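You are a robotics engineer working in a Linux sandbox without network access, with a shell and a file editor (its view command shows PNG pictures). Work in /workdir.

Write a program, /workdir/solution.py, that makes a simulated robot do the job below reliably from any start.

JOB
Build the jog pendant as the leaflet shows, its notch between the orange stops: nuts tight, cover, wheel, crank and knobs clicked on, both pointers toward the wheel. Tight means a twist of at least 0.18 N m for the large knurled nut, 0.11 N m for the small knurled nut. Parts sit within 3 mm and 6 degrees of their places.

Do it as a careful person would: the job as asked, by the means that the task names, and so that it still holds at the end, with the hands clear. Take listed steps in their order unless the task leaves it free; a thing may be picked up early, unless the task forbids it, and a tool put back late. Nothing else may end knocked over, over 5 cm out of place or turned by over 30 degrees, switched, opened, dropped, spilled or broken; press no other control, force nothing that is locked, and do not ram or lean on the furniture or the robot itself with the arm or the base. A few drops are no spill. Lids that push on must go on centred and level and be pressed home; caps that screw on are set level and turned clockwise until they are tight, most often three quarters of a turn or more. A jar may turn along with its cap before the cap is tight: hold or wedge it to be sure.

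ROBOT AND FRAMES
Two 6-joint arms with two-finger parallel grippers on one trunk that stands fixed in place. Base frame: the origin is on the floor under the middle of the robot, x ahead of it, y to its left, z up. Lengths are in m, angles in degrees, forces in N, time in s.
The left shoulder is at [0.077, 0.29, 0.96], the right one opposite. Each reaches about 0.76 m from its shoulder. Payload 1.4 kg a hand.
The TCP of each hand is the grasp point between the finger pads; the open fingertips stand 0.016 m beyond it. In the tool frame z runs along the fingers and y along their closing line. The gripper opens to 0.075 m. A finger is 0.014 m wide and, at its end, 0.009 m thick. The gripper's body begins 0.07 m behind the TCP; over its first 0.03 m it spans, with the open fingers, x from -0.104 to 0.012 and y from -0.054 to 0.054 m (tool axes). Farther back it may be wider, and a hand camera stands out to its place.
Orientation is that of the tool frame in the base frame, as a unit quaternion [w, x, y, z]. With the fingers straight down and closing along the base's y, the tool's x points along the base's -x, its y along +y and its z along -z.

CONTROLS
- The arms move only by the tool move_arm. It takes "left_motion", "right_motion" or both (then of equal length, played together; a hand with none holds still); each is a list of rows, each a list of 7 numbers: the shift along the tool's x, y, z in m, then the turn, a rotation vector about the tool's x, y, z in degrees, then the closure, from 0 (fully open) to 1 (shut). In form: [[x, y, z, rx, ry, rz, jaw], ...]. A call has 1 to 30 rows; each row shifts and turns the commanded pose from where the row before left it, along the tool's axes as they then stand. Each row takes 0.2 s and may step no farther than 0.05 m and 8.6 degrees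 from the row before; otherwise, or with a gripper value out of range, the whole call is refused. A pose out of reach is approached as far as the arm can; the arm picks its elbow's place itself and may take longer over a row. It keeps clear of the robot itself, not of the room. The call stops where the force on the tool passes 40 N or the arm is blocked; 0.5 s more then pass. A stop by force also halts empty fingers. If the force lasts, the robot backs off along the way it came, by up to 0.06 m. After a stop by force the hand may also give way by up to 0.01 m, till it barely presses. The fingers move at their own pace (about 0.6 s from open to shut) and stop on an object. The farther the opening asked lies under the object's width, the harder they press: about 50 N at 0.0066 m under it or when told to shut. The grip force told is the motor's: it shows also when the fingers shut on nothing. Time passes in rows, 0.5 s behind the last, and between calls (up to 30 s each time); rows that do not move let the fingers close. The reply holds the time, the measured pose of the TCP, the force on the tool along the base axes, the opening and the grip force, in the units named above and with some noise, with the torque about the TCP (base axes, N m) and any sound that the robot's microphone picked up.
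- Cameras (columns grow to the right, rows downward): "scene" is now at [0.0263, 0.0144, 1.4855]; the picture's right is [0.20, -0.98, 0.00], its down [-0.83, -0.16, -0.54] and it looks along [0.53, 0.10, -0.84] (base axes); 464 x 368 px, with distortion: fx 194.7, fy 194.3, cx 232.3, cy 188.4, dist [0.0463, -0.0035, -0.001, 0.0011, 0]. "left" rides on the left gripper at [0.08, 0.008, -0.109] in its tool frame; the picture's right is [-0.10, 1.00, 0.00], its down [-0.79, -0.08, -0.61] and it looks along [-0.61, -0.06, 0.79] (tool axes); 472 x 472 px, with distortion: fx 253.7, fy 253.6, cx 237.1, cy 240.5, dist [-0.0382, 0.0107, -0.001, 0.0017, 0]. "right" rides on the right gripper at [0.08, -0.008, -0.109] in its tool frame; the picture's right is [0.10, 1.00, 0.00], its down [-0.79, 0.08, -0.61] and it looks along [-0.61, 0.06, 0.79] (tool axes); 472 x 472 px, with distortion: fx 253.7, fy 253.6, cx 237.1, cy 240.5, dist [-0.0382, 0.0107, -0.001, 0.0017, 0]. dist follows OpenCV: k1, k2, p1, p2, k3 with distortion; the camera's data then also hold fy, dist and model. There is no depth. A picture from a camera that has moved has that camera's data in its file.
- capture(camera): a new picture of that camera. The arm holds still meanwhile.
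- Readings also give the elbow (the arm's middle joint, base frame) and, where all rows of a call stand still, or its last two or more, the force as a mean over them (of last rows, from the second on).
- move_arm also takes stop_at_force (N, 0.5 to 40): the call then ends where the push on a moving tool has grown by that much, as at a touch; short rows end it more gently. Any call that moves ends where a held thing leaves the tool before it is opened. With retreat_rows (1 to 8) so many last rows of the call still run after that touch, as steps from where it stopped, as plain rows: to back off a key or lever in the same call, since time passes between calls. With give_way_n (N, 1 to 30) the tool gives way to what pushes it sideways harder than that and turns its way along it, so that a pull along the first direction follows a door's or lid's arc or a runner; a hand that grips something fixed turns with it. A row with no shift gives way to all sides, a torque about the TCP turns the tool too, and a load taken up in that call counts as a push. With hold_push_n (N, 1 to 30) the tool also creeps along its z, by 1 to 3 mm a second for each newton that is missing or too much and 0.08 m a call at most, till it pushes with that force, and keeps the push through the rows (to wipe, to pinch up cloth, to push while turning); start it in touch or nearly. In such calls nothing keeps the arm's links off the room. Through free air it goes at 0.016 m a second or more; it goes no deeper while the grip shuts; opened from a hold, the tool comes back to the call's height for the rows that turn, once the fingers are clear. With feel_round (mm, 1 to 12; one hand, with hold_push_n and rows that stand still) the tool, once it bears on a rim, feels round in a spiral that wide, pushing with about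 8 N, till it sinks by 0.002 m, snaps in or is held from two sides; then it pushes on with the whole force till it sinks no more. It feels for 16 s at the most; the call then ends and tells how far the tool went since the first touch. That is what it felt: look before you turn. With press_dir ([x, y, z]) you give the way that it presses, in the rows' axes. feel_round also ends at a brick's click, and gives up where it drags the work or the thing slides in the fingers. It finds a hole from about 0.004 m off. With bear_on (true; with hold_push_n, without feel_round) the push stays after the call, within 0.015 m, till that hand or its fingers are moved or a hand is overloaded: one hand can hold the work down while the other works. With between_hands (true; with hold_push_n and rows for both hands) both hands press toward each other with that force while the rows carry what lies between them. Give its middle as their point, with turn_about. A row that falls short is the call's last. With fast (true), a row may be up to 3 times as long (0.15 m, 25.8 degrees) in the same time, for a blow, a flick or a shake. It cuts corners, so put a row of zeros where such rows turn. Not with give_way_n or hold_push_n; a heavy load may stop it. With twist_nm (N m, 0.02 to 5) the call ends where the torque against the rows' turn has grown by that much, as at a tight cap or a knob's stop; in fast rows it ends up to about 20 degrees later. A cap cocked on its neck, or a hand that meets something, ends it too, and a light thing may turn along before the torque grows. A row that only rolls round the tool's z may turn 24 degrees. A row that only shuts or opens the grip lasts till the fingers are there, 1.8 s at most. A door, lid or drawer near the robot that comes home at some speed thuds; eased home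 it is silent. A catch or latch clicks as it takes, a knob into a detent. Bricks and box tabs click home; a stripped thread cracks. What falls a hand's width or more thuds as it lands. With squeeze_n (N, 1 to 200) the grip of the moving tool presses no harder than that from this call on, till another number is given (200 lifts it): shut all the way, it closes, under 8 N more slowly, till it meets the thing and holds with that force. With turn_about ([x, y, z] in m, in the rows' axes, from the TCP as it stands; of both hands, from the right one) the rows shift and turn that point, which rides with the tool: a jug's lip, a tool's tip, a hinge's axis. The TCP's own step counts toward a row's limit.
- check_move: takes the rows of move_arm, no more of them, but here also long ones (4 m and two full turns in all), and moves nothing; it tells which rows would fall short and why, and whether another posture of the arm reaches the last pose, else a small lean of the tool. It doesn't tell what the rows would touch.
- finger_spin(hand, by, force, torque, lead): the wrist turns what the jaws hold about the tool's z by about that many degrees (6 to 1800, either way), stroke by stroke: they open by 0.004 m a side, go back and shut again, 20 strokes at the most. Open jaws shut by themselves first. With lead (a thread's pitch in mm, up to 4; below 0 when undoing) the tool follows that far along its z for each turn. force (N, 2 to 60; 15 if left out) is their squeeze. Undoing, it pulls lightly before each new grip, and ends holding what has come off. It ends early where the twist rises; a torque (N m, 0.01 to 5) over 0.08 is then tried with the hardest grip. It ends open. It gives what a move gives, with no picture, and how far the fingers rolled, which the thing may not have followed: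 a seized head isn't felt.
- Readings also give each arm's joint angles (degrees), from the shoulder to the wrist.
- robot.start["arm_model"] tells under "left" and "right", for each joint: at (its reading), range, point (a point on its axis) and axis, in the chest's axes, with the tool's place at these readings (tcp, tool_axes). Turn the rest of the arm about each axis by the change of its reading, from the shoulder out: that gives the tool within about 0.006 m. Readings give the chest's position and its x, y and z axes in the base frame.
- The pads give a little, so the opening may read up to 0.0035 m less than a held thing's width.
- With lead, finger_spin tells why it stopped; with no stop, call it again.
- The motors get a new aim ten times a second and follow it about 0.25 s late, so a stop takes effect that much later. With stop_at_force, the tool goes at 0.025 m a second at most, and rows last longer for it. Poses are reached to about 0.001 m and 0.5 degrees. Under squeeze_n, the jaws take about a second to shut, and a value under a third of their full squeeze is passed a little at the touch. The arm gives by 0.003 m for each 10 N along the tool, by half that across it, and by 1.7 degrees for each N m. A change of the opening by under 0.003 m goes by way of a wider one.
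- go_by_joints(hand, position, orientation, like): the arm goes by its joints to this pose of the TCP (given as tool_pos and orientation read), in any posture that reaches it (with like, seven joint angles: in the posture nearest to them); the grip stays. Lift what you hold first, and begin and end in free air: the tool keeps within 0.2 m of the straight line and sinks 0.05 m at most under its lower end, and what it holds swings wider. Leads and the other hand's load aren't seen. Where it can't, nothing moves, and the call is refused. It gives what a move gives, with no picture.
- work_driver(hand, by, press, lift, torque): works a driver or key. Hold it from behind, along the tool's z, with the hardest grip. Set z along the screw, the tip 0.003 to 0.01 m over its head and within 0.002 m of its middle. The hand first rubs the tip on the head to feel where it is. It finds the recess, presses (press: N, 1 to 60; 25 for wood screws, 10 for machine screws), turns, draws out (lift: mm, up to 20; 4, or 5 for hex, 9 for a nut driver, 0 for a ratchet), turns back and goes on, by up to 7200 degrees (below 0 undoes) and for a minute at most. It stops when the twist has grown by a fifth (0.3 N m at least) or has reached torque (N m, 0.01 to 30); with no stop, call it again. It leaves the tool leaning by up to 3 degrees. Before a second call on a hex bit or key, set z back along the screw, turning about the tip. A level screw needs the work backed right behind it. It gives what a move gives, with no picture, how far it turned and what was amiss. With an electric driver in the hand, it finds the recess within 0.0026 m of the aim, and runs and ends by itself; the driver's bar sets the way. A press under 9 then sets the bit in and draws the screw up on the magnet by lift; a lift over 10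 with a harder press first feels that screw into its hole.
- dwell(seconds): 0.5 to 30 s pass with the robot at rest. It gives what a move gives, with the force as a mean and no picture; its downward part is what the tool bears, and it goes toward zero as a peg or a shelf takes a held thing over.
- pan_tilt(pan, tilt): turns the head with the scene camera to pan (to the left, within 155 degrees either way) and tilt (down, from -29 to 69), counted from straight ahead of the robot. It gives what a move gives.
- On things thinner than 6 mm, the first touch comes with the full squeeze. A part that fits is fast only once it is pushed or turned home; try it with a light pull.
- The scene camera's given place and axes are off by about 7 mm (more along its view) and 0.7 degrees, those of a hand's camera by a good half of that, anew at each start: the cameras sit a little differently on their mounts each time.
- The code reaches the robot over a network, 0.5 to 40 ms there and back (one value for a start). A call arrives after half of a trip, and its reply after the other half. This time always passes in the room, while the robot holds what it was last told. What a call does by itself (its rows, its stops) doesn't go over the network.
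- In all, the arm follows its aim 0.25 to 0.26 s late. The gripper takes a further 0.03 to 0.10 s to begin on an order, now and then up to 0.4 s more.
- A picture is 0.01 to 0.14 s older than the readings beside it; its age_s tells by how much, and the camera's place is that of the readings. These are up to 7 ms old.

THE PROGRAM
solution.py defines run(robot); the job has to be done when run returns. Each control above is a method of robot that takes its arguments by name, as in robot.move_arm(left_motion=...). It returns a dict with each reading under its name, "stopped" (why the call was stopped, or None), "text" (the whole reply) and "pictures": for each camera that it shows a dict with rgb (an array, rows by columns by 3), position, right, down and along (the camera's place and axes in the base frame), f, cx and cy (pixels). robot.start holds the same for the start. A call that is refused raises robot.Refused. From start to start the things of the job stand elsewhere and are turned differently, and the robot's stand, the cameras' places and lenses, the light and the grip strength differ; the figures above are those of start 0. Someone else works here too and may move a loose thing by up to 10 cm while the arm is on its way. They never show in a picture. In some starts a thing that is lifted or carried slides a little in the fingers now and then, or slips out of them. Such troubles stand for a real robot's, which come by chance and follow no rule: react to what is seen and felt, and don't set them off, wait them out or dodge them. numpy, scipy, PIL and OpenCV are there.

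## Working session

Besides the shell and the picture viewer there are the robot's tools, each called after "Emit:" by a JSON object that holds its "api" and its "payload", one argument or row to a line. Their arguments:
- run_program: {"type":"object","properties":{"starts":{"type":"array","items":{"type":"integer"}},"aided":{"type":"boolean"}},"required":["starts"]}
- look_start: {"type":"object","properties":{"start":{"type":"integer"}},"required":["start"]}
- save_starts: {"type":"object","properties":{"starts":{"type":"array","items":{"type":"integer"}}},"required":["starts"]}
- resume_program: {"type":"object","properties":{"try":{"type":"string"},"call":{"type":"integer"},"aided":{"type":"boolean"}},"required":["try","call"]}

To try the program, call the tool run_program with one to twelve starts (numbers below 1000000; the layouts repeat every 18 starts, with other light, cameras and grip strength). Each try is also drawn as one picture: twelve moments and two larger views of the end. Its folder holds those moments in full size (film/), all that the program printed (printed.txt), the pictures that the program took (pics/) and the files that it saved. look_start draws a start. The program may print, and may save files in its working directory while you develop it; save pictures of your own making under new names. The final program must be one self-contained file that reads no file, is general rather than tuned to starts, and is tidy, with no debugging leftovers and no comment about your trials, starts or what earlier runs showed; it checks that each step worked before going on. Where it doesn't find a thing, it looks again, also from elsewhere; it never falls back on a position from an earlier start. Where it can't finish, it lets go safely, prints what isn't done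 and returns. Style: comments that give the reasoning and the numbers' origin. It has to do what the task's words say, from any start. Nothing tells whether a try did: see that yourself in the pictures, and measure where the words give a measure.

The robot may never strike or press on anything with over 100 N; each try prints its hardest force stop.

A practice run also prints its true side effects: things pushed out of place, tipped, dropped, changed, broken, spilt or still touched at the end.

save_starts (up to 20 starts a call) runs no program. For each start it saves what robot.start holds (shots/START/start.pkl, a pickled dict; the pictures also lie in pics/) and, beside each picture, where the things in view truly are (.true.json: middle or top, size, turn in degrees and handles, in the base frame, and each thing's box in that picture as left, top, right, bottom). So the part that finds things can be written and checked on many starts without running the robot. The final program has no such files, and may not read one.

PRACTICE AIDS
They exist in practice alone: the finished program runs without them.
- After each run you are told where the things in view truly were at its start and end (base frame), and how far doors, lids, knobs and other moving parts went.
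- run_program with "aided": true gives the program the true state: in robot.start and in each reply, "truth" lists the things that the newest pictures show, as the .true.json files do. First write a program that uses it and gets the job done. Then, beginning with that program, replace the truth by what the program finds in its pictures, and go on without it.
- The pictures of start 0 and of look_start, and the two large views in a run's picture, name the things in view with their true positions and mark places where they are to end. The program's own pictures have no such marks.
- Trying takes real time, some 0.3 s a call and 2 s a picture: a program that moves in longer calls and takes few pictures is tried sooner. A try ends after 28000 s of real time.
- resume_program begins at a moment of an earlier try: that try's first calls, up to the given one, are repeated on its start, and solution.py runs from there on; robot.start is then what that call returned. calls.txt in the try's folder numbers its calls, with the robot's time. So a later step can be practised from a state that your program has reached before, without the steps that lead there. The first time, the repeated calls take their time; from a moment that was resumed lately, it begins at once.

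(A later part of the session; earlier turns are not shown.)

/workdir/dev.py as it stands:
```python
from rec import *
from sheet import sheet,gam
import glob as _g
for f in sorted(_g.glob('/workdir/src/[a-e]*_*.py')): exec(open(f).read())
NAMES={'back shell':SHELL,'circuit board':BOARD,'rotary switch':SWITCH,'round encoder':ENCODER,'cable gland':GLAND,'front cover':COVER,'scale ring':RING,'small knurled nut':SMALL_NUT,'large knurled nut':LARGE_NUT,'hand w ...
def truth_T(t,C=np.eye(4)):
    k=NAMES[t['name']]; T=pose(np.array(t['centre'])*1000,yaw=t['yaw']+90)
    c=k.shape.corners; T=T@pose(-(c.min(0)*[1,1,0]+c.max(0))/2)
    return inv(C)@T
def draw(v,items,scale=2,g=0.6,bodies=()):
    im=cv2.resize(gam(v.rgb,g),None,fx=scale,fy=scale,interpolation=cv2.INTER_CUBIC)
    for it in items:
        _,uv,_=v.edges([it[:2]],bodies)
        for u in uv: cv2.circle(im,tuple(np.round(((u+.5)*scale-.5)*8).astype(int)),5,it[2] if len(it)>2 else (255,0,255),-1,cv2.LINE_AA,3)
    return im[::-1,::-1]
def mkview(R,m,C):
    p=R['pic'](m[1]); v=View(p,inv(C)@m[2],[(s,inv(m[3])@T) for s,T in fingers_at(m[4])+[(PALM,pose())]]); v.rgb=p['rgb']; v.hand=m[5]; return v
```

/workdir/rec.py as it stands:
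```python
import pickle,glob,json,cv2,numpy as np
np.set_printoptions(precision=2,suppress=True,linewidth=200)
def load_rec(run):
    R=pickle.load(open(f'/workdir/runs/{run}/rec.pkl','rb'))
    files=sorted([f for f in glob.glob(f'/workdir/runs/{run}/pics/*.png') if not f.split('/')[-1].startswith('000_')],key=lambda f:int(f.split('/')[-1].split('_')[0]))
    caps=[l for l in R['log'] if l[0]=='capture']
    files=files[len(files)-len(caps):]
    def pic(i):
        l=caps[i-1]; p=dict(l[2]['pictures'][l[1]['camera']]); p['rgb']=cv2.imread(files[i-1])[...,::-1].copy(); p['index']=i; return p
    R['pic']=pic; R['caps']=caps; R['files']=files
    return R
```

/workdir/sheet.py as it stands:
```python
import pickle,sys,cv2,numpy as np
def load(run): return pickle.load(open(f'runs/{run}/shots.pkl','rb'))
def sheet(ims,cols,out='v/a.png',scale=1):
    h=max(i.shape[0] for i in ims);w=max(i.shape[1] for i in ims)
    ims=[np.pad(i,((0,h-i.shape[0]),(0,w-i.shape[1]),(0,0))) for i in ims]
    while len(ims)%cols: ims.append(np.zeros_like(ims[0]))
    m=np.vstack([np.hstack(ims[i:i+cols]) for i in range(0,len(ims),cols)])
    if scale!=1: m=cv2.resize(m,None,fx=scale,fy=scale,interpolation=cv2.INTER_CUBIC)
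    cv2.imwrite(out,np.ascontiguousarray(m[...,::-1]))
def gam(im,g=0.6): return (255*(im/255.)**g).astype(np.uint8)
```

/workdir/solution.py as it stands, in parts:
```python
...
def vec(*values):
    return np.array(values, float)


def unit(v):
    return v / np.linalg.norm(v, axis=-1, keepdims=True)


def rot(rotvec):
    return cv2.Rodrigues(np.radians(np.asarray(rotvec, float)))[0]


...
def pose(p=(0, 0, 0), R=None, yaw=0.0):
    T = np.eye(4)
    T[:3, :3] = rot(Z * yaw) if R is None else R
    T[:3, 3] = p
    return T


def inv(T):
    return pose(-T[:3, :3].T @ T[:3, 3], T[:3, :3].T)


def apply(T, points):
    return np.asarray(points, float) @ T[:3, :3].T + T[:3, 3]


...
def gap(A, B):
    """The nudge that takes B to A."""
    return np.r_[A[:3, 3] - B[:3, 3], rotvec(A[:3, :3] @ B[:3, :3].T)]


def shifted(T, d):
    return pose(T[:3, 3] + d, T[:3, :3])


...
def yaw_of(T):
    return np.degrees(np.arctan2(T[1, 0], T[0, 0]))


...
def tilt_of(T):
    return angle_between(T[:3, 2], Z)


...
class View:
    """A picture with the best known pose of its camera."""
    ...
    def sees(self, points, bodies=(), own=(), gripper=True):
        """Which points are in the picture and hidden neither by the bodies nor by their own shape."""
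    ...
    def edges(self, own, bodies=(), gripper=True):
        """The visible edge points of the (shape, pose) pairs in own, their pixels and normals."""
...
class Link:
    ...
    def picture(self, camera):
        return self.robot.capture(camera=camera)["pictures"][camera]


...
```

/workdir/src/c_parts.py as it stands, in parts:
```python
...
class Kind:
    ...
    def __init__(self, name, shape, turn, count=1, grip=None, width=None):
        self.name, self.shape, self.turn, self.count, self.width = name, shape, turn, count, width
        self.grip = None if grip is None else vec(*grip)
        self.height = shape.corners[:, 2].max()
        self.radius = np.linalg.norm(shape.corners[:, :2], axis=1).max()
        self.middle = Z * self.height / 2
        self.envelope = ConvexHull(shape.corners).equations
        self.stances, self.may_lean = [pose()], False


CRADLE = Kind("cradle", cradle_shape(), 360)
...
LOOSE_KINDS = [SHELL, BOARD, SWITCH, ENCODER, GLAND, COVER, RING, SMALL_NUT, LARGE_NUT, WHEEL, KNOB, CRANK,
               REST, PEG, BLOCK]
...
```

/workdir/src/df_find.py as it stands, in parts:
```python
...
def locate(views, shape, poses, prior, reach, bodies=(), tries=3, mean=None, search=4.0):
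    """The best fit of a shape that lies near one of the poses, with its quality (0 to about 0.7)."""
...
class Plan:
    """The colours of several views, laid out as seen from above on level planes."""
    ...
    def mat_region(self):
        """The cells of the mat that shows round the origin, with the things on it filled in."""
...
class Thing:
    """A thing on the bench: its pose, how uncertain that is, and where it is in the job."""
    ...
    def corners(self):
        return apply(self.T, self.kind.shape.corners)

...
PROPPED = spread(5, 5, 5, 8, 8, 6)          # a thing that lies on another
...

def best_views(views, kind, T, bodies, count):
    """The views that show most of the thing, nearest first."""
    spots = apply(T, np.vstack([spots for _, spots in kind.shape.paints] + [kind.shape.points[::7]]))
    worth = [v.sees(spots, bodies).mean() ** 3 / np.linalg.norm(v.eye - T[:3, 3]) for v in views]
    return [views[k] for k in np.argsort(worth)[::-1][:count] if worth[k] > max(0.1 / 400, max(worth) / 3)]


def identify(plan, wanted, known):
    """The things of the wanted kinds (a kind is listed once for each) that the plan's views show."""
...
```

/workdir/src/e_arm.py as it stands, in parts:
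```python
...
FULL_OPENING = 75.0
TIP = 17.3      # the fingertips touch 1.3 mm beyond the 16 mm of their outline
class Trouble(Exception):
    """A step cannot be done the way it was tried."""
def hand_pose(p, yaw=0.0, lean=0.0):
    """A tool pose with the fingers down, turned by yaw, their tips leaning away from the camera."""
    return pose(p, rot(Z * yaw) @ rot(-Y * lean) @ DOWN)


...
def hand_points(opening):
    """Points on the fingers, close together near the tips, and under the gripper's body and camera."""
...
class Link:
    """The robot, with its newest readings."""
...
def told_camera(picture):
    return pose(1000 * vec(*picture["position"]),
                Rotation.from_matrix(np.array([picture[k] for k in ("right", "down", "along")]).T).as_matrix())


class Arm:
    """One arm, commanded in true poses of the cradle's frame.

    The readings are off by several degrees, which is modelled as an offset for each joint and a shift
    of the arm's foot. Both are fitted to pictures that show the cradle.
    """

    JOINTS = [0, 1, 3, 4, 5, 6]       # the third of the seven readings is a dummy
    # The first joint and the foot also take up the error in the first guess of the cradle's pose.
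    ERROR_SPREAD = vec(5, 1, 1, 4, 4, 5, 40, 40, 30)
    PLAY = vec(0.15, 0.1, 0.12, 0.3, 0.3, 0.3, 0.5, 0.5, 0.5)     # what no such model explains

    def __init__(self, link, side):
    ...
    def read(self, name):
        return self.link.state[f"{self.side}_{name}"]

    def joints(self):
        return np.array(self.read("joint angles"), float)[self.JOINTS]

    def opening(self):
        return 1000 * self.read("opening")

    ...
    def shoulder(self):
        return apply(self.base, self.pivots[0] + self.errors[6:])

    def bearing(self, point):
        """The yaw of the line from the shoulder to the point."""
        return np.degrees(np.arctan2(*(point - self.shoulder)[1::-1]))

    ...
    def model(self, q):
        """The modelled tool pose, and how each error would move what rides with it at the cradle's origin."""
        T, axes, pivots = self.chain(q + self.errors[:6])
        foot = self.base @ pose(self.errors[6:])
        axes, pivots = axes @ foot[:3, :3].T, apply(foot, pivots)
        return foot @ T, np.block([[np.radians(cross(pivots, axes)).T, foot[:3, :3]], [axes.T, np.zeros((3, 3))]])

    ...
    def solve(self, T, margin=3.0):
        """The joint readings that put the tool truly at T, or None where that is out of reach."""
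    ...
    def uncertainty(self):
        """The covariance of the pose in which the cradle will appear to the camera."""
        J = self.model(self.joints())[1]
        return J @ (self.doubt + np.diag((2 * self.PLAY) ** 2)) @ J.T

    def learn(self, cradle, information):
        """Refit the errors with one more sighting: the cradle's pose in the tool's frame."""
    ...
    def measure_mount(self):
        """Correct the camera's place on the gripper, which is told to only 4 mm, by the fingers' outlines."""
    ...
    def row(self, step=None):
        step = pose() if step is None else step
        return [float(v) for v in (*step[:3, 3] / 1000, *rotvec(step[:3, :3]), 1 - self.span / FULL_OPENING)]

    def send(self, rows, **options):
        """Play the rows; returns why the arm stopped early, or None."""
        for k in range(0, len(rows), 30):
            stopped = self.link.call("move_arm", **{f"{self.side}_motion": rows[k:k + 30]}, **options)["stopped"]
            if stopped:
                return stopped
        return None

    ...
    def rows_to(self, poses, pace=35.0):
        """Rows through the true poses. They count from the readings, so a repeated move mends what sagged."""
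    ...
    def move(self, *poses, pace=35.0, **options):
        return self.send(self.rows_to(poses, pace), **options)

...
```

```bash
cd /workdir && cat > src/f_bench.py <<'EOF'


# ---------------------------------------------------------------------------
# The bench: what lies where, and moving over it.
# ---------------------------------------------------------------------------

EXTENT = (-220, -440), (320, 480)       # the part of the bench, round the cradle, that the arms can reach


class Bench:
    def __init__(self, robot):
        self.link = Link(robot)
        self.arms = [Arm(self.link, side) for side in ("left", "right")]
        self.cradle = Thing(CRADLE, pose())
        self.cradle.fixed = True
        self.things = [self.cradle]
        self.room = None        # the outline of what is known to be free of walls and the leaflet
        self.mat = None         # the points of a grid at which the mat showed

    def bodies(self, *but):
        return [thing.body for thing in self.things if thing not in but]

    def loose(self, kind):
        return [thing for thing in self.things if thing.kind is kind and not thing.fixed]

    def missing(self):
        return [kind for kind in LOOSE_KINDS
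                for _ in range(kind.count - sum(thing.kind is kind for thing in self.things))]

    # --- Looking

    def look(self, arm):
        """A picture, with its camera's pose tied to the cradle where enough of that shows."""
        arm.drift = pose()
        view, tool, covariance = arm.view(), arm.tool(), arm.uncertainty()
        if arm.held:
            arm.held.T = tool @ arm.hold
        bodies, doubt = self.bodies(self.cradle), np.sqrt(np.trace(covariance[:3, :3]))
        if len(view.edges([self.cradle.body], bodies)[0]) > 50:
            fit = locate([view], CRADLE.shape, [pose()], np.linalg.inv(covariance), 2 * doubt + 2, bodies,
                         mean=pose(), search=10 if len(arm.sightings) < 6 else 5)
            if fit.quality > 0.35:
                if not arm.held and all(np.abs(q - arm.joints()).max() > 8 for q, _, _ in arm.sightings):
                    arm.learn(inv(tool) @ fit.T, fit.information)
                view.cam = inv(fit.T) @ view.cam
                arm.drift = inv(fit.T) @ tool @ inv(arm.tool())
            dbg("look", arm.side, view=view, fit=fit, off=gap(view.cam @ inv(arm.mount), tool), quiet=True)
        if arm.held:
            arm.held.T = arm.tool() @ arm.hold
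        return view

    def vantage(self, arm, target, distance, turn=0.0, above=18.0):
        """A pose from which the camera sees the target that many degrees above the fingers, or None."""
        sight = rot(Y * above) @ unit(Z * TIP - arm.mount[:3, 3])
        for lean, share in itertools.product((0, 10, 20, 30, 40), (1, 0.5, 0)):
            R = hand_pose(Z, arm.bearing(target) + share * turn, lean)[:3, :3]
            tool = pose(target - R @ (distance * sight + arm.mount[:3, 3]), R)
            if self.overshoot(tool) < 0 and self.clearance(self.hand(arm, tool)) > 15 and arm.solve(tool) is not None:
                return tool
        return None

    def look_at(self, arm, target, distance, turns, above=18.0):
        views, last = [], None
        for turn in turns:
            tool = self.vantage(arm, target, distance, turn, above)
            if tool is not None and (last is None or np.linalg.norm(gap(tool, last)) > 10):
                self.travel(arm, tool)
                views.append(self.look(arm))
                last = tool
        return views

    def find_cradle(self):
        """Make the cradle the origin. The hands start a good 0.2 m over the bench, and the head looks at it."""
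        head = told_camera(self.link.state["pictures"]["scene"])
        for arm in self.arms:
            start = arm.tool()
            aim = apply(head, Z * (start[2, 3] - 220 - head[2, 3]) / head[2, 2])
            for x, y in ((-150, 0), (-270, 0), (-200, 130), (-200, -130), (-50, 0)):
                lookout = hand_pose((aim[0] + x, aim[1] + y, start[2, 3]))
                if arm.solve(lookout) is not None:
                    self.clear_way(arm)
                    arm.move(lookout)
                    fit = find_cradle(arm.view())
                    dbg("cradle", fit.quality, fit.T[:3, 3], tilt_of(fit.T))
                    if fit.quality > 0.4:
                        seen = inv(arm.tool()) @ fit.T
                        for each in self.arms:
                            each.base = inv(pose(fit.T[:3, 3], yaw=yaw_of(fit.T)))
                        arm.learn(seen, fit.information)
                        return
        raise Trouble("the cradle was not found")

    def calibrate(self, arm):
        """Learn the arm's errors from views of the cradle, and return these."""
        views, outward = [], 1 if arm.side == "left" else -1
        for x, distance, turn in ((0, 330, 0), (-20, 270, 0), (20, 260, -45), (0, 250, 45), (-30, 230, 90), (50, 230, 0)):
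            tool = self.vantage(arm, X * x, distance, outward * turn)
            if tool is None:
                continue
            self.travel(arm, tool)
            if not views:
                arm.measure_mount()
            if not arm.sightings:
                fit = find_cradle(arm.view())
                if fit.quality < 0.4:
                    continue
                arm.learn(inv(arm.tool()) @ fit.T, fit.information)
            views.append(self.look(arm))
        if len(arm.sightings) < 3:
            raise Trouble(f"the {arm.side} hand's camera did not get a good sight of the cradle")
        return views

    def note_mat(self, views):
        """The mat marks the bench as free; so is the way from there to the robot's shoulders."""
        plan = Plan(views, *EXTENT)
        plan.region = plan.mat_region()
        known = np.vstack([plan.grid[plan.region]] + [arm.shoulder[:2] + (0, y) for arm in self.arms for y in (-90, 90)])
        self.room = ConvexHull(known).equations
        self.mat = plan.grid[::6, ::6][plan.region[::6, ::6]]

    def survey(self, shift=(0, 0), turn=0.0):
        """Look over the whole mat, each arm over its own side, and take stock."""
        views = []
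        for arm, side in zip(self.arms, (1, -1)):
            if not arm.sightings or len(arm.sightings) < 3:
                views += self.calibrate(arm)
                self.note_mat(views)
            for x, y in ((150, 60), (-30, 90), (-30, 210), (150, 190), (140, 310), (-30, 320)):
                views += self.look_at(arm, vec(x + shift[0], side * y + shift[1], 0), 260, [turn - side * 15])
                if y > 150:
                    self.note_mat(views)
        self.take_stock(views, *EXTENT)

    def take_stock(self, views, low, high):
        """Forget the things that the views show to be gone, and add the missing ones that they show."""
        for thing in [thing for thing in self.things if not thing.fixed and not any(a.held is thing for a in self.arms)]:
            bodies = self.bodies(thing)
            good = best_views(views, thing.kind, thing.T, bodies, 2, least=0.6)
            if good and locate(good, thing.kind.shape, [thing.T], PROPPED, 6, bodies).quality < 0.27:
                dbg("gone", thing.kind.name, thing.middle)
                self.things.remove(thing)
        if self.missing() and views:
            plan = Plan(views, low, high)
            # Things may overhang the mat's edge, but those on the leaflet beyond it are only drawings.
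            plan.region = (plan.grid @ self.room[:, :2].T + self.room[:, 2]).max(axis=-1) < 25
            found = identify(plan, self.missing(), self.things)
            self.things += found
            dbg("found", *[f"{t.kind.name[-5:]} {t.quality:.2f}" for t in found], "| missing", *[k.name for k in self.missing()])

    # --- Keeping clear

    def hand(self, arm, tool):
        """Points on the gripper and on what it holds, were the tool there."""
        points = hand_points(round(arm.opening()))
        if arm.held:
            points = np.vstack([points, apply(arm.hold, arm.held.kind.skin)])
        return apply(tool, points)

    def clearance(self, points, *but):
        """How far the points stay from the things, up to 30 mm."""
        least, low = 30.0, points[points[:, 2] < 130]
        for thing in self.things:
            if thing not in but and not any(arm.held is thing for arm in self.arms):
                local = (low - thing.T[:3, 3]) @ thing.T[:3, :3]
                local = local[((local > thing.kind.shape.low - least) & (local < thing.kind.shape.high + least)).all(axis=1)]
                if len(local):
                    least = min(least, thing.kind.shape.distance(local).min())
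        return least

    def overshoot(self, tool):
        """How far the hand and wrist would stand out of the known room, which widens upward as the leaflet leans."""
        if self.room is None:
            return -1.0
        wrist = [(x, y, z) for x, y in ((50, 0), (-50, 0), (0, 50), (0, -50)) for z in (-170, -240)]
        points = apply(tool, np.vstack([hand_points(FULL_OPENING)[::3], wrist]))
        out = (points[:, :2] @ self.room[:, :2].T + self.room[:, 2]).max(axis=1)
        return (out - np.minimum(15 + 0.25 * points[:, 2], 60)).max()

    def clear_way(self, arm):
        """Park the other arm, high up before its shoulder."""
        for other in self.arms:
            if other is not arm:
                self.park(other)

    def park(self, arm):
        other_side = 0 if arm.side == "left" else -40
        rest = arm.model(arm.joints())[0]
        rest = arm.base @ hand_pose(arm.pivots[0] + arm.errors[6:] + (170, other_side, 30))
        if np.linalg.norm(arm.tool()[:3, 3] - rest[:3, 3]) > 40:
            if arm.sightings:
                self.travel(arm, rest, alone=False)
            else:
                arm.move(rest)

    def raised(self, arm, tool, level):
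        """The pose lifted till hand and load are at that level, and drawn in as far as the reach demands."""
        tool = shifted(tool, Z * max(0.0, level - self.hand(arm, tool)[:, 2].min()))
        inward = unit((arm.shoulder - tool[:3, 3]) * (1, 1, 0))
        for pull in range(0, 120, 10):
            if arm.solve(shifted(tool, inward * pull), margin=1.0) is not None:
                return shifted(tool, inward * pull)
        raise Trouble(f"the {arm.side} arm cannot rise over {np.round(tool[:3, 3])}")

    def travel(self, arm, goal, alone=True):
        """Up, over and down to the goal, no higher than needed: what slips out then falls least."""
        if alone:
            self.clear_way(arm)
        start = arm.tool()
        for level in (20, 35, 50, 70, 90, 120):
            ends = [self.raised(arm, T, level) for T in (start, goal)]
            q = [arm.solve(T, margin=1.0) for T in ends]
            way = [pose(ends[0][:3, 3] + t * (ends[1] - ends[0])[:3, 3], arm.model(q[0] + t * (q[1] - q[0]))[0][:3, :3])
                   for t in np.linspace(0, 1, int(np.linalg.norm(gap(*ends)) / 12) + 2)]
            if all(self.clearance(self.hand(arm, T)) > 12 for T in way):
                break
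        stops = [T for T, plain in zip(ends, (start, goal)) if np.linalg.norm(gap(T, plain)) > 1]
        # The arm cuts corners, so it pauses at them; and it comes down only from where it was meant to get.
        for k, T in enumerate(stops + [goal]):
            if k == len(stops) > 0 and np.linalg.norm(gap(arm.tool(), stops[-1])[:3]) > 4:
                arm.move(stops[-1])
            stopped = arm.move(T, pace=25.0 if arm.held else 40.0)
            if stopped:
                raise Trouble(f"the {arm.side} arm was stopped on its way: {stopped}")
EOF
python3 - <<'EOF'
p='/workdir/src/df_find.py'; s=open(p).read()
s=s.replace('''def best_views(views, kind, T, bodies, count):
    """The views that show most of the thing, nearest first."""
    spots = apply(T, np.vstack([spots for _, spots in kind.shape.paints] + [kind.shape.points[::7]]))
    worth = [v.sees(spots, bodies).mean() ** 3 / np.linalg.norm(v.eye - T[:3, 3]) for v in views]
    return [views[k] for k in np.argsort(worth)[::-1][:count] if worth[k] > max(0.1 / 400, max(worth) / 3)]
''','''def best_views(views, kind, T, bodies, count, least=0.45):
    """The views that show most of the thing, and at least that share of it; the nearest first."""
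    spots = apply(T, np.vstack([spots for _, spots in kind.shape.paints] + [kind.shape.points[::7]]))
    shares, distances = np.array([(v.sees(spots, bodies).mean(), np.linalg.norm(v.eye - T[:3, 3])) for v in views]).T
    worth = shares ** 3 / distances * (shares >= least) * (distances < 400)
    return [views[k] for k in np.argsort(worth)[::-1][:count] if worth[k] > max(worth) / 3]
''')
open(p,'w').write(s)
p='/workdir/src/c_parts.py'; s=open(p).read()
s=s.replace('''        self.envelope = ConvexHull(shape.corners).equations
''','''        self.envelope = ConvexHull(shape.corners).equations
        self.skin = np.vstack([shape.points[::2], shape.corners[ConvexHull(shape.corners).vertices]])
''')
open(p,'w').write(s)
EOF
cat > src/z_dev.py <<'EOF'


# ======================= DEV ONLY =======================
import pickle as _pickle, time as _time, traceback as _tb
class _Rec:
    def __init__(s,robot):
        s._r=robot; s.start=robot.start; s.Refused=robot.Refused; s.log=[('start',{},s._strip(robot.start))]; s.n=0; s.npic=0; s.truth={}
    def _strip(s,r):
        r=dict(r)
        if 'pictures' in r: r['pictures']={c:{k:v for k,v in p.items() if k!='rgb'} for c,p in r['pictures'].items()}
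        return r
    def __getattr__(s,name):
        def f(**k):
            r=getattr(s._r,name)(**k); s.log.append((name,k,s._strip(r))); s.n+=1
            if name=='capture': s.npic+=1; r['pictures'][k['camera']]['index']=s.npic
            if 'time_s' in r: s.t=r['time_s']
            extra=[l for l in r.get('text','').split('\n') if not l.startswith(('time_s','left_','right_','chest','head','left joints','right joints')) and l.strip()]
            if extra and name!='capture': dbg('  >>',name,*extra,quiet=True)
            return r
        return f
    t=0
REC=None; MARKS=[]; LINES=[]; VIEWS={}
_view_init=View.__init__
def _vi(s,picture,cam,gripper):
    _view_init(s,picture,cam,gripper); s.index=picture.get('index')
View.__init__=_vi
def _fmt(a):
    if isinstance(a,(float,np.floating)): return '%.2f'%a
    if isinstance(a,np.ndarray): return '['+' '.join('%.1f'%x for x in a.ravel())+']'
    return str(a)
def dbg(*a,quiet=False,view=None,show=(),fit=None,**k):
    line=' '.join(_fmt(x) for x in a)+''.join(f' {n}={_fmt(x)}' for n,x in k.items())
    if fit is not None: line+=' q=%.2f n=%d'%(fit.quality,fit.count)
    if view is not None:
        line+=f' #{view.index}'
        VIEWS[view.index]=dict(cam=view.cam,gripper=[T for _,T in view.gripper],things=[(t.kind.name,t.T.copy()) for t in BENCH[0].things] if BENCH else [])
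    if REC is not None: line='%4d %4.0fs '%(REC.n+N0,REC.t)+line
    LINES.append(line)
    if not quiet and LOUD: print(line)
BENCH=[]; N0=0; LOUD=False
def _kind(name): return [k for k in LOOSE_KINDS+[CRADLE] if k.name==name][0]
def _state(b):
    ix=lambda t:None if t is None else b.things.index(t)
    return dict(n=REC.n+N0,things=[{**t.__dict__,'kind':t.kind.name} for t in b.things],
        arms=[{**{k:v for k,v in a.__dict__.items() if k!='link'},'held':ix(a.held)} for a in b.arms],
        bench={k:v for k,v in b.__dict__.items() if k not in('link','arms','things','cradle','seated')},seated={k:ix(t) for k,t in getattr(b,'seated',{}).items()},state={k:v for k,v in b.link.state.items() if k not in('pictures','truth')})
CHECK={}
def checkpoint(b,name):
    CHECK[name]=_pickle.loads(_pickle.dumps(_state(b))); dbg('CHECKPOINT',name)
def restore(cls,robot,st):
    global N0
    N0=st['n']; b=cls.__new__(cls); b.link=Link(robot); b.link.state={**st['state'],**b.link.state}; b.__dict__.update(st['bench']); b.things=[]
    for d in st['things']:
        t=Thing(_kind(d['kind']),d['T']); t.__dict__.update({**d,'kind':t.kind}); b.things.append(t)
    b.cradle=b.things[0]; b.arms=[]; b.seated={k:b.things[i] for k,i in st['seated'].items()}
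    for d in st['arms']:
        a=Arm.__new__(Arm); a.__dict__.update(d); a.link=b.link; a.held=None if d['held'] is None else b.things[d['held']]; b.arms.append(a)
    BENCH[:]=[b]; return b
def dev_run(robot,main):
    global REC
    REC=_Rec(robot); np.set_printoptions(precision=2,suppress=True,linewidth=200); t0=_time.time(); c0=_time.process_time()
    try: main(REC)
    except Exception: LINES.append(_tb.format_exc()); print(_tb.format_exc()[-700:])
    _pickle.dump(dict(log=REC.log,marks=MARKS,views=VIEWS,check=CHECK),open('rec.pkl','wb')); open('log.txt','w').write('\n'.join(LINES)+'\n')
    print('real %.0f cpu %.0f'%(_time.time()-t0,_time.process_time()-c0))
EOF
cat > t_dither.py <<'EOF'
def main(robot):
    b=Bench(robot); BENCH[:]=[b]
    b.find_cradle(); b.survey(); checkpoint(b,'survey')
    arm=b.arms[0]; rng=np.random.default_rng(1)
    G0=hand_pose([-10,0,75]); b.travel(arm,G0)
    def shake(amps,d):
        R=arm.tool()[:3,:3]; pts=[a*(-1)**k*(R.T@d) for k,a in enumerate(amps)]+[np.zeros(3)]
        return [arm.row(pose(q-p)) for p,q in zip([np.zeros(3)]+pts,pts)]
    for name,amps,d in (('plain',[],Z),('A',[3,2.5,2,1.5,1,.5],vec(1,1,0)),('B',[4,4,3,3,2,2,1,1],vec(1,1,0)),('C',[3,2.5,2,1.5,1,.5],vec(1,1,1)),('up',[8],Z)):
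        errs=[]
        for trial in range(3):
            G=shifted(G0,np.r_[rng.uniform(-8,8,2),0]); e=[]
            for it in range(4):
                arm.send(arm.rows_to([G])+(shake(amps,d) if amps else []))
                b.look(arm); e.append(gap(arm.tool(),G)[:3])
            errs.append(e)
        errs=np.array(errs); print(name,'xy',np.round(np.sqrt((errs[...,:2]**2).sum(2).mean(0)),2),'z',np.round(np.sqrt((errs[...,2]**2).mean(0)),2))
def run(robot): dev_run(robot,main)
EOF
cat > build.sh <<'EOF'
#!/bin/bash
cd /workdir; (cat src/[a-y]*_*.py src/z_dev.py; cat "$@") > solution.py; python3 -m py_compile solution.py
EOF
chmod +x build.sh; ./build.sh t_dither.py; sed -i 's/\[a-e\]\*_\*/[a-y]*_*/' dev.py
```

```text
(no output)
```

Emit:
{"api": "run_program", "payload": {
  "starts": [0,14,7],
  "aided": true
}}

```text
start 0: the program ran to its end; ended at 225 s after 185 calls; force stops 0; side effects: none; picture: runs/012_start0/film.png
truly, at the start (base frame, m): back shell middle [0.497, 0.197, 0.749], turned -94.0 degrees; circuit board middle [0.616, 0.274, 0.749], turned 23.0 degrees; round encoder middle [0.598, 0.035, 0.763], turned -24.0 degrees; rotary switch middle [0.663, 0.052, 0.76], turned -23.0 degrees; rotary switch middle [0.478, 0.364, 0.76], turned -60.0 degrees; cable gland middle [0.423, 0.379, 0.747], turned 69.0 degrees; scale ring middle [0.393, -0.11, 0.745], turned -97.0 degrees; front cover middle [0.448, -0.022, 0.746], turned -87.0 degrees; large knurled nut middle [0.429, -0.113, 0.748], turned 62.0 degrees; hand wheel middle [0.513, -0.101, 0.747], turned -82.0 degrees; small knurled nut middle [0.462, -0.16, 0.744], turned -20.0 degrees; small knurled nut middle [0.533, -0.179, 0.744], turned -121.0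 degrees; selector knob middle [0.561, -0.014, 0.748], turned -85.0 degrees; selector knob middle [0.661, 0.006, 0.748], turned -90.0 degrees; assembly cradle middle [0.45, 0.08, 0.752], turned -90.0 degrees; handwheel pendant middle [0.46, -0.668, 1.022], turned -94.0 degrees
truly, at the end (base frame, m): back shell middle [0.497, 0.197, 0.749], turned -94.0 degrees; circuit board middle [0.616, 0.274, 0.749], turned 23.0 degrees; round encoder middle [0.598, 0.035, 0.763], turned -24.0 degrees; rotary switch middle [0.663, 0.052, 0.76], turned -23.0 degrees; scale ring middle [0.393, -0.11, 0.745], turned -97.0 degrees; front cover middle [0.448, -0.022, 0.746], turned -87.0 degrees; large knurled nut middle [0.429, -0.113, 0.748], turned 62.0 degrees; hand wheel middle [0.513, -0.101, 0.747], turned -82.0 degrees; crank handle middle [0.587, -0.125, 0.753], turned 152.0 degrees; small knurled nut middle [0.462, -0.16, 0.744], turned -20.0 degrees; small knurled nut middle [0.533, -0.179, 0.744], turned -121.0 degrees; selector knob middle [0.561, -0.014, 0.748], turned -85.0 degrees; selector knob middle [0.661, 0.006, 0.748], turned -90.0 degrees; assembly cradle middle [0.45, 0.08, 0.752], turned -90.0 degrees; board rest middle [0.425, 0.29, 0.748], turned -90.0 degrees; ring peg middle [0.364, -0.137, 0.748], turned -77.0 degrees
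plain xy [2.42 1.46 1.58 1.7 ] z [1.82 3.39 1.67 2.08]
A xy [2.06 1.89 1.41 0.69] z [1.88 2.58 2.05 0.96]
B xy [1.3  1.31 1.35 1.06] z [2.2  1.76 1.6  1.53]
C xy [1.34 0.88 1.15 2.33] z [2.2  0.8  2.1  3.04]
up xy [1.89 1.77 1.54 1.42] z [2.21 1.87 2.3  1.11]
real 197 cpu 51

start 14: the program ran to its end; ended at 0 s after 0 calls; force stops 0; side effects: none; picture: runs/012_start14/film.png
truly, at the start (base frame, m): back shell middle [0.465, 0.197, 0.749], turned -76.0 degrees; circuit board middle [0.459, 0.359, 0.759], turned 60.0 degrees; round encoder middle [0.622, 0.202, 0.763], turned -93.0 degrees; rotary switch middle [0.354, 0.276, 0.76], turned 119.0 degrees; rotary switch middle [0.428, 0.447, 0.76], turned -77.0 degrees; cable gland middle [0.676, 0.387, 0.747], turned -158.0 degrees; scale ring middle [0.462, -0.144, 0.748], turned 106.0 degrees; front cover middle [0.452, -0.039, 0.746], turned -83.0 degrees; large knurled nut middle [0.491, -0.131, 0.744], turned -95.0 degrees; hand wheel middle [0.607, -0.14, 0.747], turned -130.0 degrees; crank handle middle [0.451, -0.228, 0.753], turned 83.0 degrees; small knurled nut middle [0.544, -0.154, 0.744], turned -115.0 degrees; small knurled nut middle [0.535, -0.211, 0.744], turned -101.0 degrees; selector knob middle [0.604, 0.106, 0.748], turned -66.0 degrees; selector knob middle [0.588, 0.034, 0.748], turned 168.0 degrees; step knob middle [0.402, -0.659, 1.001], turned to -0.0 degrees (shut 0.0, open -90.0)
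truly, at the end (base frame, m): back shell middle [0.465, 0.197, 0.749], turned -76.0 degrees; circuit board middle [0.459, 0.359, 0.759], turned 60.0 degrees; round encoder middle [0.622, 0.202, 0.763], turned -93.0 degrees; rotary switch middle [0.354, 0.276, 0.76], turned 119.0 degrees; rotary switch middle [0.428, 0.447, 0.76], turned -77.0 degrees; cable gland middle [0.676, 0.387, 0.747], turned -158.0 degrees; scale ring middle [0.462, -0.144, 0.748], turned 106.0 degrees; front cover middle [0.452, -0.039, 0.746], turned -83.0 degrees; large knurled nut middle [0.491, -0.131, 0.744], turned -95.0 degrees; hand wheel middle [0.607, -0.14, 0.747], turned -130.0 degrees; crank handle middle [0.451, -0.228, 0.753], turned 83.0 degrees; small knurled nut middle [0.544, -0.154, 0.744], turned -115.0 degrees; small knurled nut middle [0.535, -0.211, 0.744], turned -101.0 degrees; selector knob middle [0.604, 0.106, 0.748], turned -66.0 degrees; selector knob middle [0.588, 0.034, 0.748], turned 168.0 degrees; step knob middle [0.402, -0.659, 1.001], turned to -0.0 degrees (shut 0.0, open -90.0)
truly, parts that move: step knob turns from 0 (shut) to -90 (open) degrees: -0 at the start, -0 to -0 on the way, -0 at the end
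Traceback (most recent call last):
  File "solution.py", line 1443, in dev_run
    try: main(REC)
         ~~~~^^^^^
  File "solution.py", line 1449, in main
    b.find_cradle(); b.survey(); checkpoint(b,'survey')
    ~~~~~~~~~~~~~^^
  File "solution.py", line 1249, in find_cradle
    raise Trouble("the cradle was not found")
<run_path>.Trouble: the cradle was not found

real 0 cpu 0

start 7: the program ran to its end; ended at 228 s after 185 calls; force stops 0; side effects: none; picture: runs/012_start7/film.png
truly, at the start (base frame, m): back shell middle [0.367, 0.218, 0.749], turned -93.0 degrees; circuit board middle [0.426, 0.316, 0.765], turned -87.0 degrees; round encoder middle [0.536, 0.244, 0.763], turned -47.0 degrees; rotary switch middle [0.543, 0.172, 0.76], turned 175.0 degrees; rotary switch middle [0.529, 0.429, 0.76], turned 168.0 degrees; cable gland middle [0.415, 0.397, 0.747], turned 58.0 degrees; scale ring middle [0.442, -0.123, 0.754], turned -40.0 degrees; front cover middle [0.398, -0.031, 0.746], turned -86.0 degrees; large knurled nut middle [0.427, -0.115, 0.744], turned -103.0 degrees; hand wheel middle [0.488, -0.112, 0.747], turned -97.0 degrees; crank handle middle [0.605, -0.135, 0.753], turned 46.0 degrees; small knurled nut middle [0.396, -0.223, 0.744], turned -81.0 degrees; small knurled nut middle [0.448, -0.206, 0.744], turned 98.0 degrees; selector knob middle [0.564, 0.024, 0.748], turned -80.0 degrees; selector knob middle [0.56, -0.045, 0.748], turned -92.0 degrees; crank block middle [0.33, -0.21, 0.747], turned -90.0 degrees
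truly, at the end (base frame, m): back shell middle [0.367, 0.218, 0.749], turned -93.0 degrees; circuit board middle [0.426, 0.316, 0.765], turned -87.0 degrees; round encoder middle [0.536, 0.244, 0.763], turned -47.0 degrees; rotary switch middle [0.543, 0.172, 0.76], turned 175.0 degrees; scale ring middle [0.442, -0.123, 0.754], turned -40.0 degrees; front cover middle [0.398, -0.031, 0.746], turned -86.0 degrees; large knurled nut middle [0.427, -0.115, 0.744], turned -103.0 degrees; hand wheel middle [0.488, -0.112, 0.747], turned -97.0 degrees; small knurled nut middle [0.396, -0.223, 0.744], turned -81.0 degrees; small knurled nut middle [0.448, -0.206, 0.744], turned 98.0 degrees; selector knob middle [0.564, 0.024, 0.748], turned -80.0 degrees; selector knob middle [0.56, -0.045, 0.748], turned -92.0 degrees; assembly cradle middle [0.4, 0.08, 0.752], turned -90.0 degrees; ring peg middle [0.335, -0.125, 0.748], turned -90.0 degrees; board rest middle [0.425, 0.316, 0.748], turned -87.0 degrees; crank block middle [0.33, -0.21, 0.747], turned -90.0 degrees
plain xy [2.43 0.74 1.28 0.85] z [1.77 0.9  1.46 1.2 ]
A xy [1.13 0.98 1.27 0.66] z [0.93 0.37 0.77 0.34]
B xy [1.18 1.01 0.91 0.98] z [0.78 0.98 1.43 1.19]
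C xy [0.97 0.51 0.9  1.04] z [1.1  0.91 0.62 0.85]
up xy [1.57 0.77 0.93 0.35] z [2.77 1.26 2.99 1.1 ]
real 201 cpu 52
```

```bash
cd /workdir && grep -v look runs/012_start0/log.txt | head -20; grep -v look runs/012_start7/log.txt | head; grep look runs/012_start0/log.txt | head -26; python3 - <<'EOF'
from dev import *
R=load_rec('012_start0'); n=0; last=None; out=[]
for l in R['log']:
    if l[0]=='move_arm' and 'left_motion' in l[1]:
        cmd=np.array(l[1]['left_motion'])[:,:3].sum(0)*1000*(-1,1,-1); rd=np.array(l[2]['left_tool_pos'])*1000; q=np.array(l[2]['left_joint angles']); nr=len(l[1]['left_motion'])
    if l[0]=='capture':
        n+=1
        if n in R['views'] and n>len(R['caps'])-61:
            c=R['views'][n]['cam']; t=apply(c@R['views'][n]['gripper'][2],[0,0,0])
            if last is not None: out.append(f'{nr} cmd {cmd.round(1)} read {(rd-last[0]).round(1)} seen {(t-last[1]).round(1)} dq {(q-last[2]).round(1)}')
            last=rd,t,q
print('\n'.join(out[:36]))
EOF
```

```text
   3    2s cradle 0.58 [457.9 73.2 741.3] 2.40
  63   66s found block 0.67 wheel 0.66 cover 0.65 shell 0.65 board 0.64  ring 0.64 e nut 0.63 l nut 0.62 l nut 0.60 witch 0.60 knob 0.58 gland 0.58 g peg 0.56 witch 0.56 coder 0.56 crank 0.55  rest 0.55 knob 0.53 | missing
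  63   66s CHECKPOINT survey
   3    4s cradle 0.60 [389.1 47.2 743.0] 3.50
  63   70s found block 0.68 shell 0.68 l nut 0.65 cover 0.64 board 0.60 g peg 0.60 witch 0.58 coder 0.56 knob 0.55 witch 0.51 gland 0.46  ring 0.39 | missing small nut large nut hand wheel knob crank board rest
  63   70s CHECKPOINT survey
  10    8s look left off=[1.8 2.2 -1.1 0.8 0.3 -0.3] q=0.62 n=847 #4
  12   10s look left off=[1.9 3.7 -2.1 -0.4 0.1 0.1] q=0.68 n=761 #5
  14   12s look left off=[0.4 -0.3 -0.1 -0.0 0.3 -0.2] q=0.63 n=802 #6
  16   15s look left off=[0.7 -2.7 -0.3 -0.0 0.4 -0.2] q=0.68 n=590 #7
  18   18s look left off=[1.9 -0.7 -0.8 0.4 -0.2 0.1] q=0.70 n=610 #8
  20   22s look left off=[-0.1 -0.4 -0.3 -0.3 0.2 -0.2] q=0.65 n=498 #9
  22   24s look left off=[-0.5 0.5 0.2 -0.0 0.1 0.0] q=0.64 n=368 #10
  24   26s look left off=[0.3 -0.9 -0.7 -0.0 -0.1 -0.0] q=0.66 n=779 #11
  26   28s look left off=[0.7 -1.5 1.2 -0.0 -0.2 0.1] q=0.68 n=544 #12
  28   31s look left off=[-1.1 -1.3 1.2 -0.2 0.0 0.0] q=0.61 n=255 #13
  32   35s look left off=[0.7 -2.4 0.3 -0.5 -0.2 0.0] q=0.65 n=176 #15
  41   44s look right off=[0.0 0.1 0.1 -0.0 0.0 0.0] q=0.63 n=858 #19
  43   46s look right off=[-0.7 0.2 -0.6 -0.0 0.2 0.2] q=0.60 n=842 #20
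  45   48s look right off=[0.1 0.7 -1.3 0.2 -0.4 -0.1] q=0.63 n=777 #21
  47   51s look right off=[-1.0 1.2 -1.4 -0.0 -0.0 -0.2] q=0.62 n=740 #22
  49   52s look right off=[-0.5 1.0 -1.8 -0.1 0.1 -0.1] q=0.61 n=739 #23
  51   54s look right off=[-0.9 0.4 -0.9 -0.1 -0.1 0.1] q=0.59 n=603 #24
  53   56s look right off=[1.2 -1.2 0.6 0.0 -0.1 -0.2] q=0.62 n=402 #25
  55   58s look right off=[-0.2 0.3 0.1 0.2 0.0 0.0] q=0.62 n=745 #26
  57   60s look right off=[1.2 1.1 1.8 0.2 -0.6 -0.3] q=0.57 n=579 #27
  59   62s look right off=[0.8 2.3 1.8 0.0 -0.1 0.0] q=0.61 n=355 #28
  61   64s look right off=[0.4 -0.4 0.6 0.1 -0.1 -0.1] q=0.52 n=67 #29
  63   66s look right off=[0.9 2.2 2.7 0.1 -0.5 -0.1] q=0.62 n=367 #30
  67   97s look left off=[0.3 -0.9 0.1 0.4 -0.1 -0.1] q=0.65 n=642 #31
  69   98s look left off=[0.4 -1.3 0.8 0.2 -0.2 -0.1] q=0.66 n=638 #32
  71   99s look left off=[0.4 -0.1 0.2 0.3 -0.0 -0.2] q=0.65 n=640 #33
1 cmd [ 1.9  5.8 -2.7] read [ 199.6 -212.9 -132.2] seen [  6.4 320.7 -75.1] dq [ 26.1  62.8   0.  -53.3  -9.8   0.   26.8]
1 cmd [ 0.  -0.   1.5] read [-1.1  1.  -0.6] seen [-0.2  1.4  0.8] dq [-0.4  0.1  0.  -0.1  0.4 -0.5 -0.1]
1 cmd [ 0.1 -1.5  0.6] read [ 1.6 -2.   0. ] seen [ 1.7 -0.8 -0. ] dq [ 0.   0.   0.  -0.2 -0.3 -0.3  0.2]
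1 cmd [-1.7 -0.7  0.6] read [-1.2 -0.4 -1.4] seen [-1.8  0.7 -1.7] dq [0.2 0.1 0.  0.3 0.  0.1 0.1]
1 cmd [-5.8 -1.3  2.5] read [-6.6 -1.   1.9] seen [-6.4 -0.6  1.4] dq [ 0.6 -1.7  0.   2.6 -1.1  0.1  0.1]
1 cmd [ 0.7 -0.9  0.9] read [ 1.  -3.   7.2] seen [ 1.  -2.8  6.7] dq [ 0.2 -0.3  0.  -1.   1.1  0.   0.2]
1 cmd [-0.4  2.1 -5.8] read [-0.7  1.1 -3.7] seen [-0.1 -0.  -3. ] dq [ 0.   0.1  0.   0.6 -0.9  0.   0.1]
1 cmd [-0.2  2.1 -2.8] read [-1.7  1.  -3.9] seen [-1.6  0.9 -4.5] dq [-0.2 -0.1  0.   1.1 -1.   0.  -0.1]
1 cmd [ 4.  -7.6  1.3] read [ 6.8 -4.5  2.8] seen [ 7.1 -4.5  4.3] dq [ 0.2  1.6  0.  -3.9  2.2 -0.2  0.3]
1 cmd [-3.2 -2.7 -2.7] read [-2.6 -3.5 -1.9] seen [-3.1 -3.2 -2.9] dq [ 0.5  0.5  0.  -0.1  0.1  0.1  0.4]
1 cmd [0.2 0.4 0.3] read [0.  0.  0.1] seen [-0. -0. -0.] dq [0. 0. 0. 0. 0. 0. 0.]
1 cmd [0.2 0.4 0.3] read [-2.3  0.6 -1.9] seen [-1.5  1.2 -1.9] dq [ 0.1 -0.2  0.   0.8 -0.5  0.3  0. ]
8 cmd [10.  -1.3  1.9] read [10.9 -1.8  4.5] seen [11.  -3.3  4.3] dq [-0.4  2.1  0.  -5.   2.5 -0.1 -0.4]
8 cmd [-1.1  2.5 -2. ] read [-0.9  3.9 -6.1] seen [-3.   3.8 -6.3] dq [-0.2 -0.1  0.   1.7 -1.1  0.  -0.2]
8 cmd [ 2.  -1.6  4.1] read [ 1.2 -3.8  5.7] seen [ 2.7 -1.5  5.8] dq [ 0.  -0.3  0.  -0.8  0.4 -0.3  0. ]
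8 cmd [-0.9  0.1 -1.6] read [-0.3  2.3 -3.3] seen [-1.   0.  -2.6] dq [-0.1  0.   0.   0.6 -0.5  0.1  0.1]
8 cmd [-4.5 -6.2  1. ] read [-4.5 -5.6  0. ] seen [-5.7 -5.2 -0.7] dq [ 0.9 -0.2  0.   0.6  0.   0.   0.9]
8 cmd [ 1.4 -1.   1.7] read [ 1.3 -0.8  2.7] seen [ 2.6 -1.6  2.5] dq [-0.1  0.1  0.  -0.8  0.3  0.   0. ]
8 cmd [-1.2  0.7 -0.8] read [-3.2  0.1 -3.9] seen [-3.2  1.6 -3.9] dq [ 0.2 -0.1  0.   1.  -0.4  0.2  0. ]
8 cmd [ 2.1 -1.1  3. ] read [ 3.3 -0.8  4.2] seen [ 3.1 -1.4  4.3] dq [-0.1  0.   0.  -1.1  0.5 -0.1  0. ]
8 cmd [ 2.5  8.7 -1.2] read [ 2.8  8.6 -0.6] seen [3.8 9.4 0.6] dq [-1.1 -0.2  0.   0.4  0.  -0.2 -1.2]
8 cmd [-1.7 -0.8 -1.8] read [-2.5 -0.5 -1.4] seen [-3.1 -1.6 -3.2] dq [ 0.3  0.   0.   0.7 -0.5  0.2  0.2]
8 cmd [1.6 0.7 1.4] read [ 1.1  0.9 -0.6] seen [1.3 1.2 0.5] dq [-0.2  0.1  0.  -0.3  0.1  0.  -0.1]
8 cmd [ 0.2 -0.5  0.8] read [ 0.5 -0.2  0.8] seen [ 0.  -0.8  1.3] dq [ 0.   0.   0.  -0.3  0.5  0.   0.1]
10 cmd [-6.5  4.6 -0.1] read [-6.5  4.1  1.3] seen [-5.7  4.9  0.3] dq [-0.2 -2.   0.   3.7 -1.9 -0.3 -0.3]
10 cmd [-1.  -0.6 -0.8] read [ 0.1 -2.2  0.6] seen [-1.3 -2.2  0.7] dq [ 0.3 -0.4  0.   0.4 -0.3  0.2  0.3]
10 cmd [ 0.4  1.6 -1.5] read [2.  2.7 0.1] seen [1.8 2.1 0.7] dq [-0.3  0.4  0.  -0.8  0.7  0.2 -0.3]
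10 cmd [-1.6 -0.4 -2.1] read [-1.9  1.  -4.6] seen [-2.4  0.5 -4.6] dq [ 0.   0.1  0.   1.  -0.7  0.   0.1]
10 cmd [ 0.4 -6.5  2.3] read [ 0.1 -8.1  1.4] seen [ 1.1 -7.5  1.1] dq [ 0.9  0.6  0.  -1.5  0.4 -0.1  0.9]
10 cmd [-0.5  1.2  1.3] read [-0.5  0.   2.3] seen [0.1 1.8 2.7] dq [-0.2 -0.3  0.   0.   0.4 -0.2 -0.3]
10 cmd [-0.8 -0.6 -1.4] read [-1.3  0.6 -1.5] seen [-2.4 -0.2 -3.1] dq [ 0.  -0.2  0.   0.9 -0.8  0.   0.1]
10 cmd [ 1.7 -0.5  1.6] read [ 1.8 -1.3  0.8] seen [ 2.2 -1.3  2.7] dq [ 0.2  0.1  0.  -0.8  0.5  0.3  0.1]
10 cmd [-3.3  0.2 -1. ] read [-3.6  1.2 -4.3] seen [-4.3  1.1 -4.6] dq [ 0.1  0.   0.   1.3 -0.6 -0.3  0. ]
10 cmd [ 1.2 -1.1  3.5] read [0.9 0.  5.5] seen [ 2.4 -1.1  5.8] dq [-0.1 -0.4  0.  -0.7  0.5  0.   0.1]
10 cmd [-1.4  0.2 -2.2] read [-1.1  0.  -2.2] seen [-1.5  0.1 -1.8] dq [ 0.2  0.1  0.   0.3 -0.1  0.3  0.1]
10 cmd [ 0.2 -0.  -0.4] read [-0.6 -0.4 -0.3] seen [-0.5 -0.2 -0.8] dq [ 0.   0.   0.   0.2 -0.2  0.  -0.2]
```

```bash
cd /workdir && cat > t.py <<'EOF'
from dev import *
import sys
ims=[]
for run in sys.argv[1:]:
    R=load_rec(run); n=0; rows=[]; C=np.eye(4)
    for l in R['log']:
        if l[0]=='move_arm' and 'left_motion' in l[1]:
            P=C
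            for r in l[1]['left_motion']: C=C@pose(np.array(r[:3])*1000,rot(r[3:6]))
            rd=np.array(l[2]['left_tool_pos'])*1000; q=np.array(l[2]['left_joint angles']); dt=l[2]['time_s']
        if l[0]=='capture':
            n+=1
            if n in R['views'] and n>len(R['caps'])-60:
                c=R['views'][n]['cam']; t=apply(c@R['views'][n]['gripper'][2],[0,0,0])
                rows.append(np.r_[C[:3,3]*(-1,1,-1),rd,t,dt])
    s=R['log'][0][2]; w,x,y,z=s['left_orientation']
    a=np.array(rows); R0=Rotation.from_quat([x,y,z,w]).as_matrix()
    cmd=(a[:,:3]*(-1,1,-1))@R0.T+np.array(s['left_tool_pos'])*1000
    im=np.full((330,1250,3),255,np.uint8)
    for k in range(3):
        y0=55+110*k; cv2.line(im,(0,y0),(1250,y0),(200,200,200))
        for d,col in ((a[:,3+k]-cmd[:,k],(255,0,0)),(a[:,6+k]-cmd[:,k],(0,0,255)),(np.diff(cmd[:,k],prepend=cmd[0,k]).clip(-5,5),(0,170,0))):
            if col!=(0,170,0): print(k,d.mean().round(1),d.std().round(2),end=' | '); d=d-d.mean()
            cv2.polylines(im,[np.c_[20+20*np.arange(len(d)),y0-10*d].astype(np.int32)],False,col,1,cv2.LINE_AA)
    for k in range(0,60,12): cv2.line(im,(10+20*k,0),(10+20*k,330),(0,0,0))
    ims.append(im); print(np.diff(a[:,9]).round(1))
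sheet(ims,1)
EOF
python3 t.py 012_start0 012_start7
```

```text
0 1.1 0.98 | 0 -448.6 0.98 | 1 -0.6 1.01 | 1 -74.7 1.03 | 2 -0.1 2.47 | 2 -740.3 2.31 | [1.  0.9 0.9 0.8 1.8 0.9 0.8 0.9 0.8 0.9 0.8 2.4 2.2 2.3 2.2 3.1 3.1 2.3 2.2 3.  3.  2.3 3.  3.5 3.4 2.6 2.7 3.4 3.5 3.4 3.4 2.7 3.4 2.7 2.6 3.  2.3 2.3 3.1 3.  2.3 3.  2.2 2.3 2.3 3.  2.2 2.  1.3
 1.4 1.2 2.1 1.4 1.3 1.2 2.1 1.3 2.  1.3]
0 0.2 0.8 | 0 -397.8 0.69 | 1 0.4 0.76 | 1 -74.2 0.76 | 2 1.8 1.49 | 2 -738.4 1.43 | [1.  0.8 1.  0.9 0.9 0.8 0.9 0.9 0.9 1.6 0.9 3.1 2.3 2.2 2.3 2.3 3.1 2.3 2.4 3.1 2.2 2.3 2.3 2.7 2.7 2.7 2.6 3.5 3.5 2.8 3.4 2.8 3.5 2.6 2.7 2.3 3.  2.3 2.2 2.3 2.3 3.  2.3 3.1 2.3 3.  3.1 1.3 1.3
 2.1 1.3 1.4 2.  1.3 1.3 2.1 1.3 2.  1.4]
```

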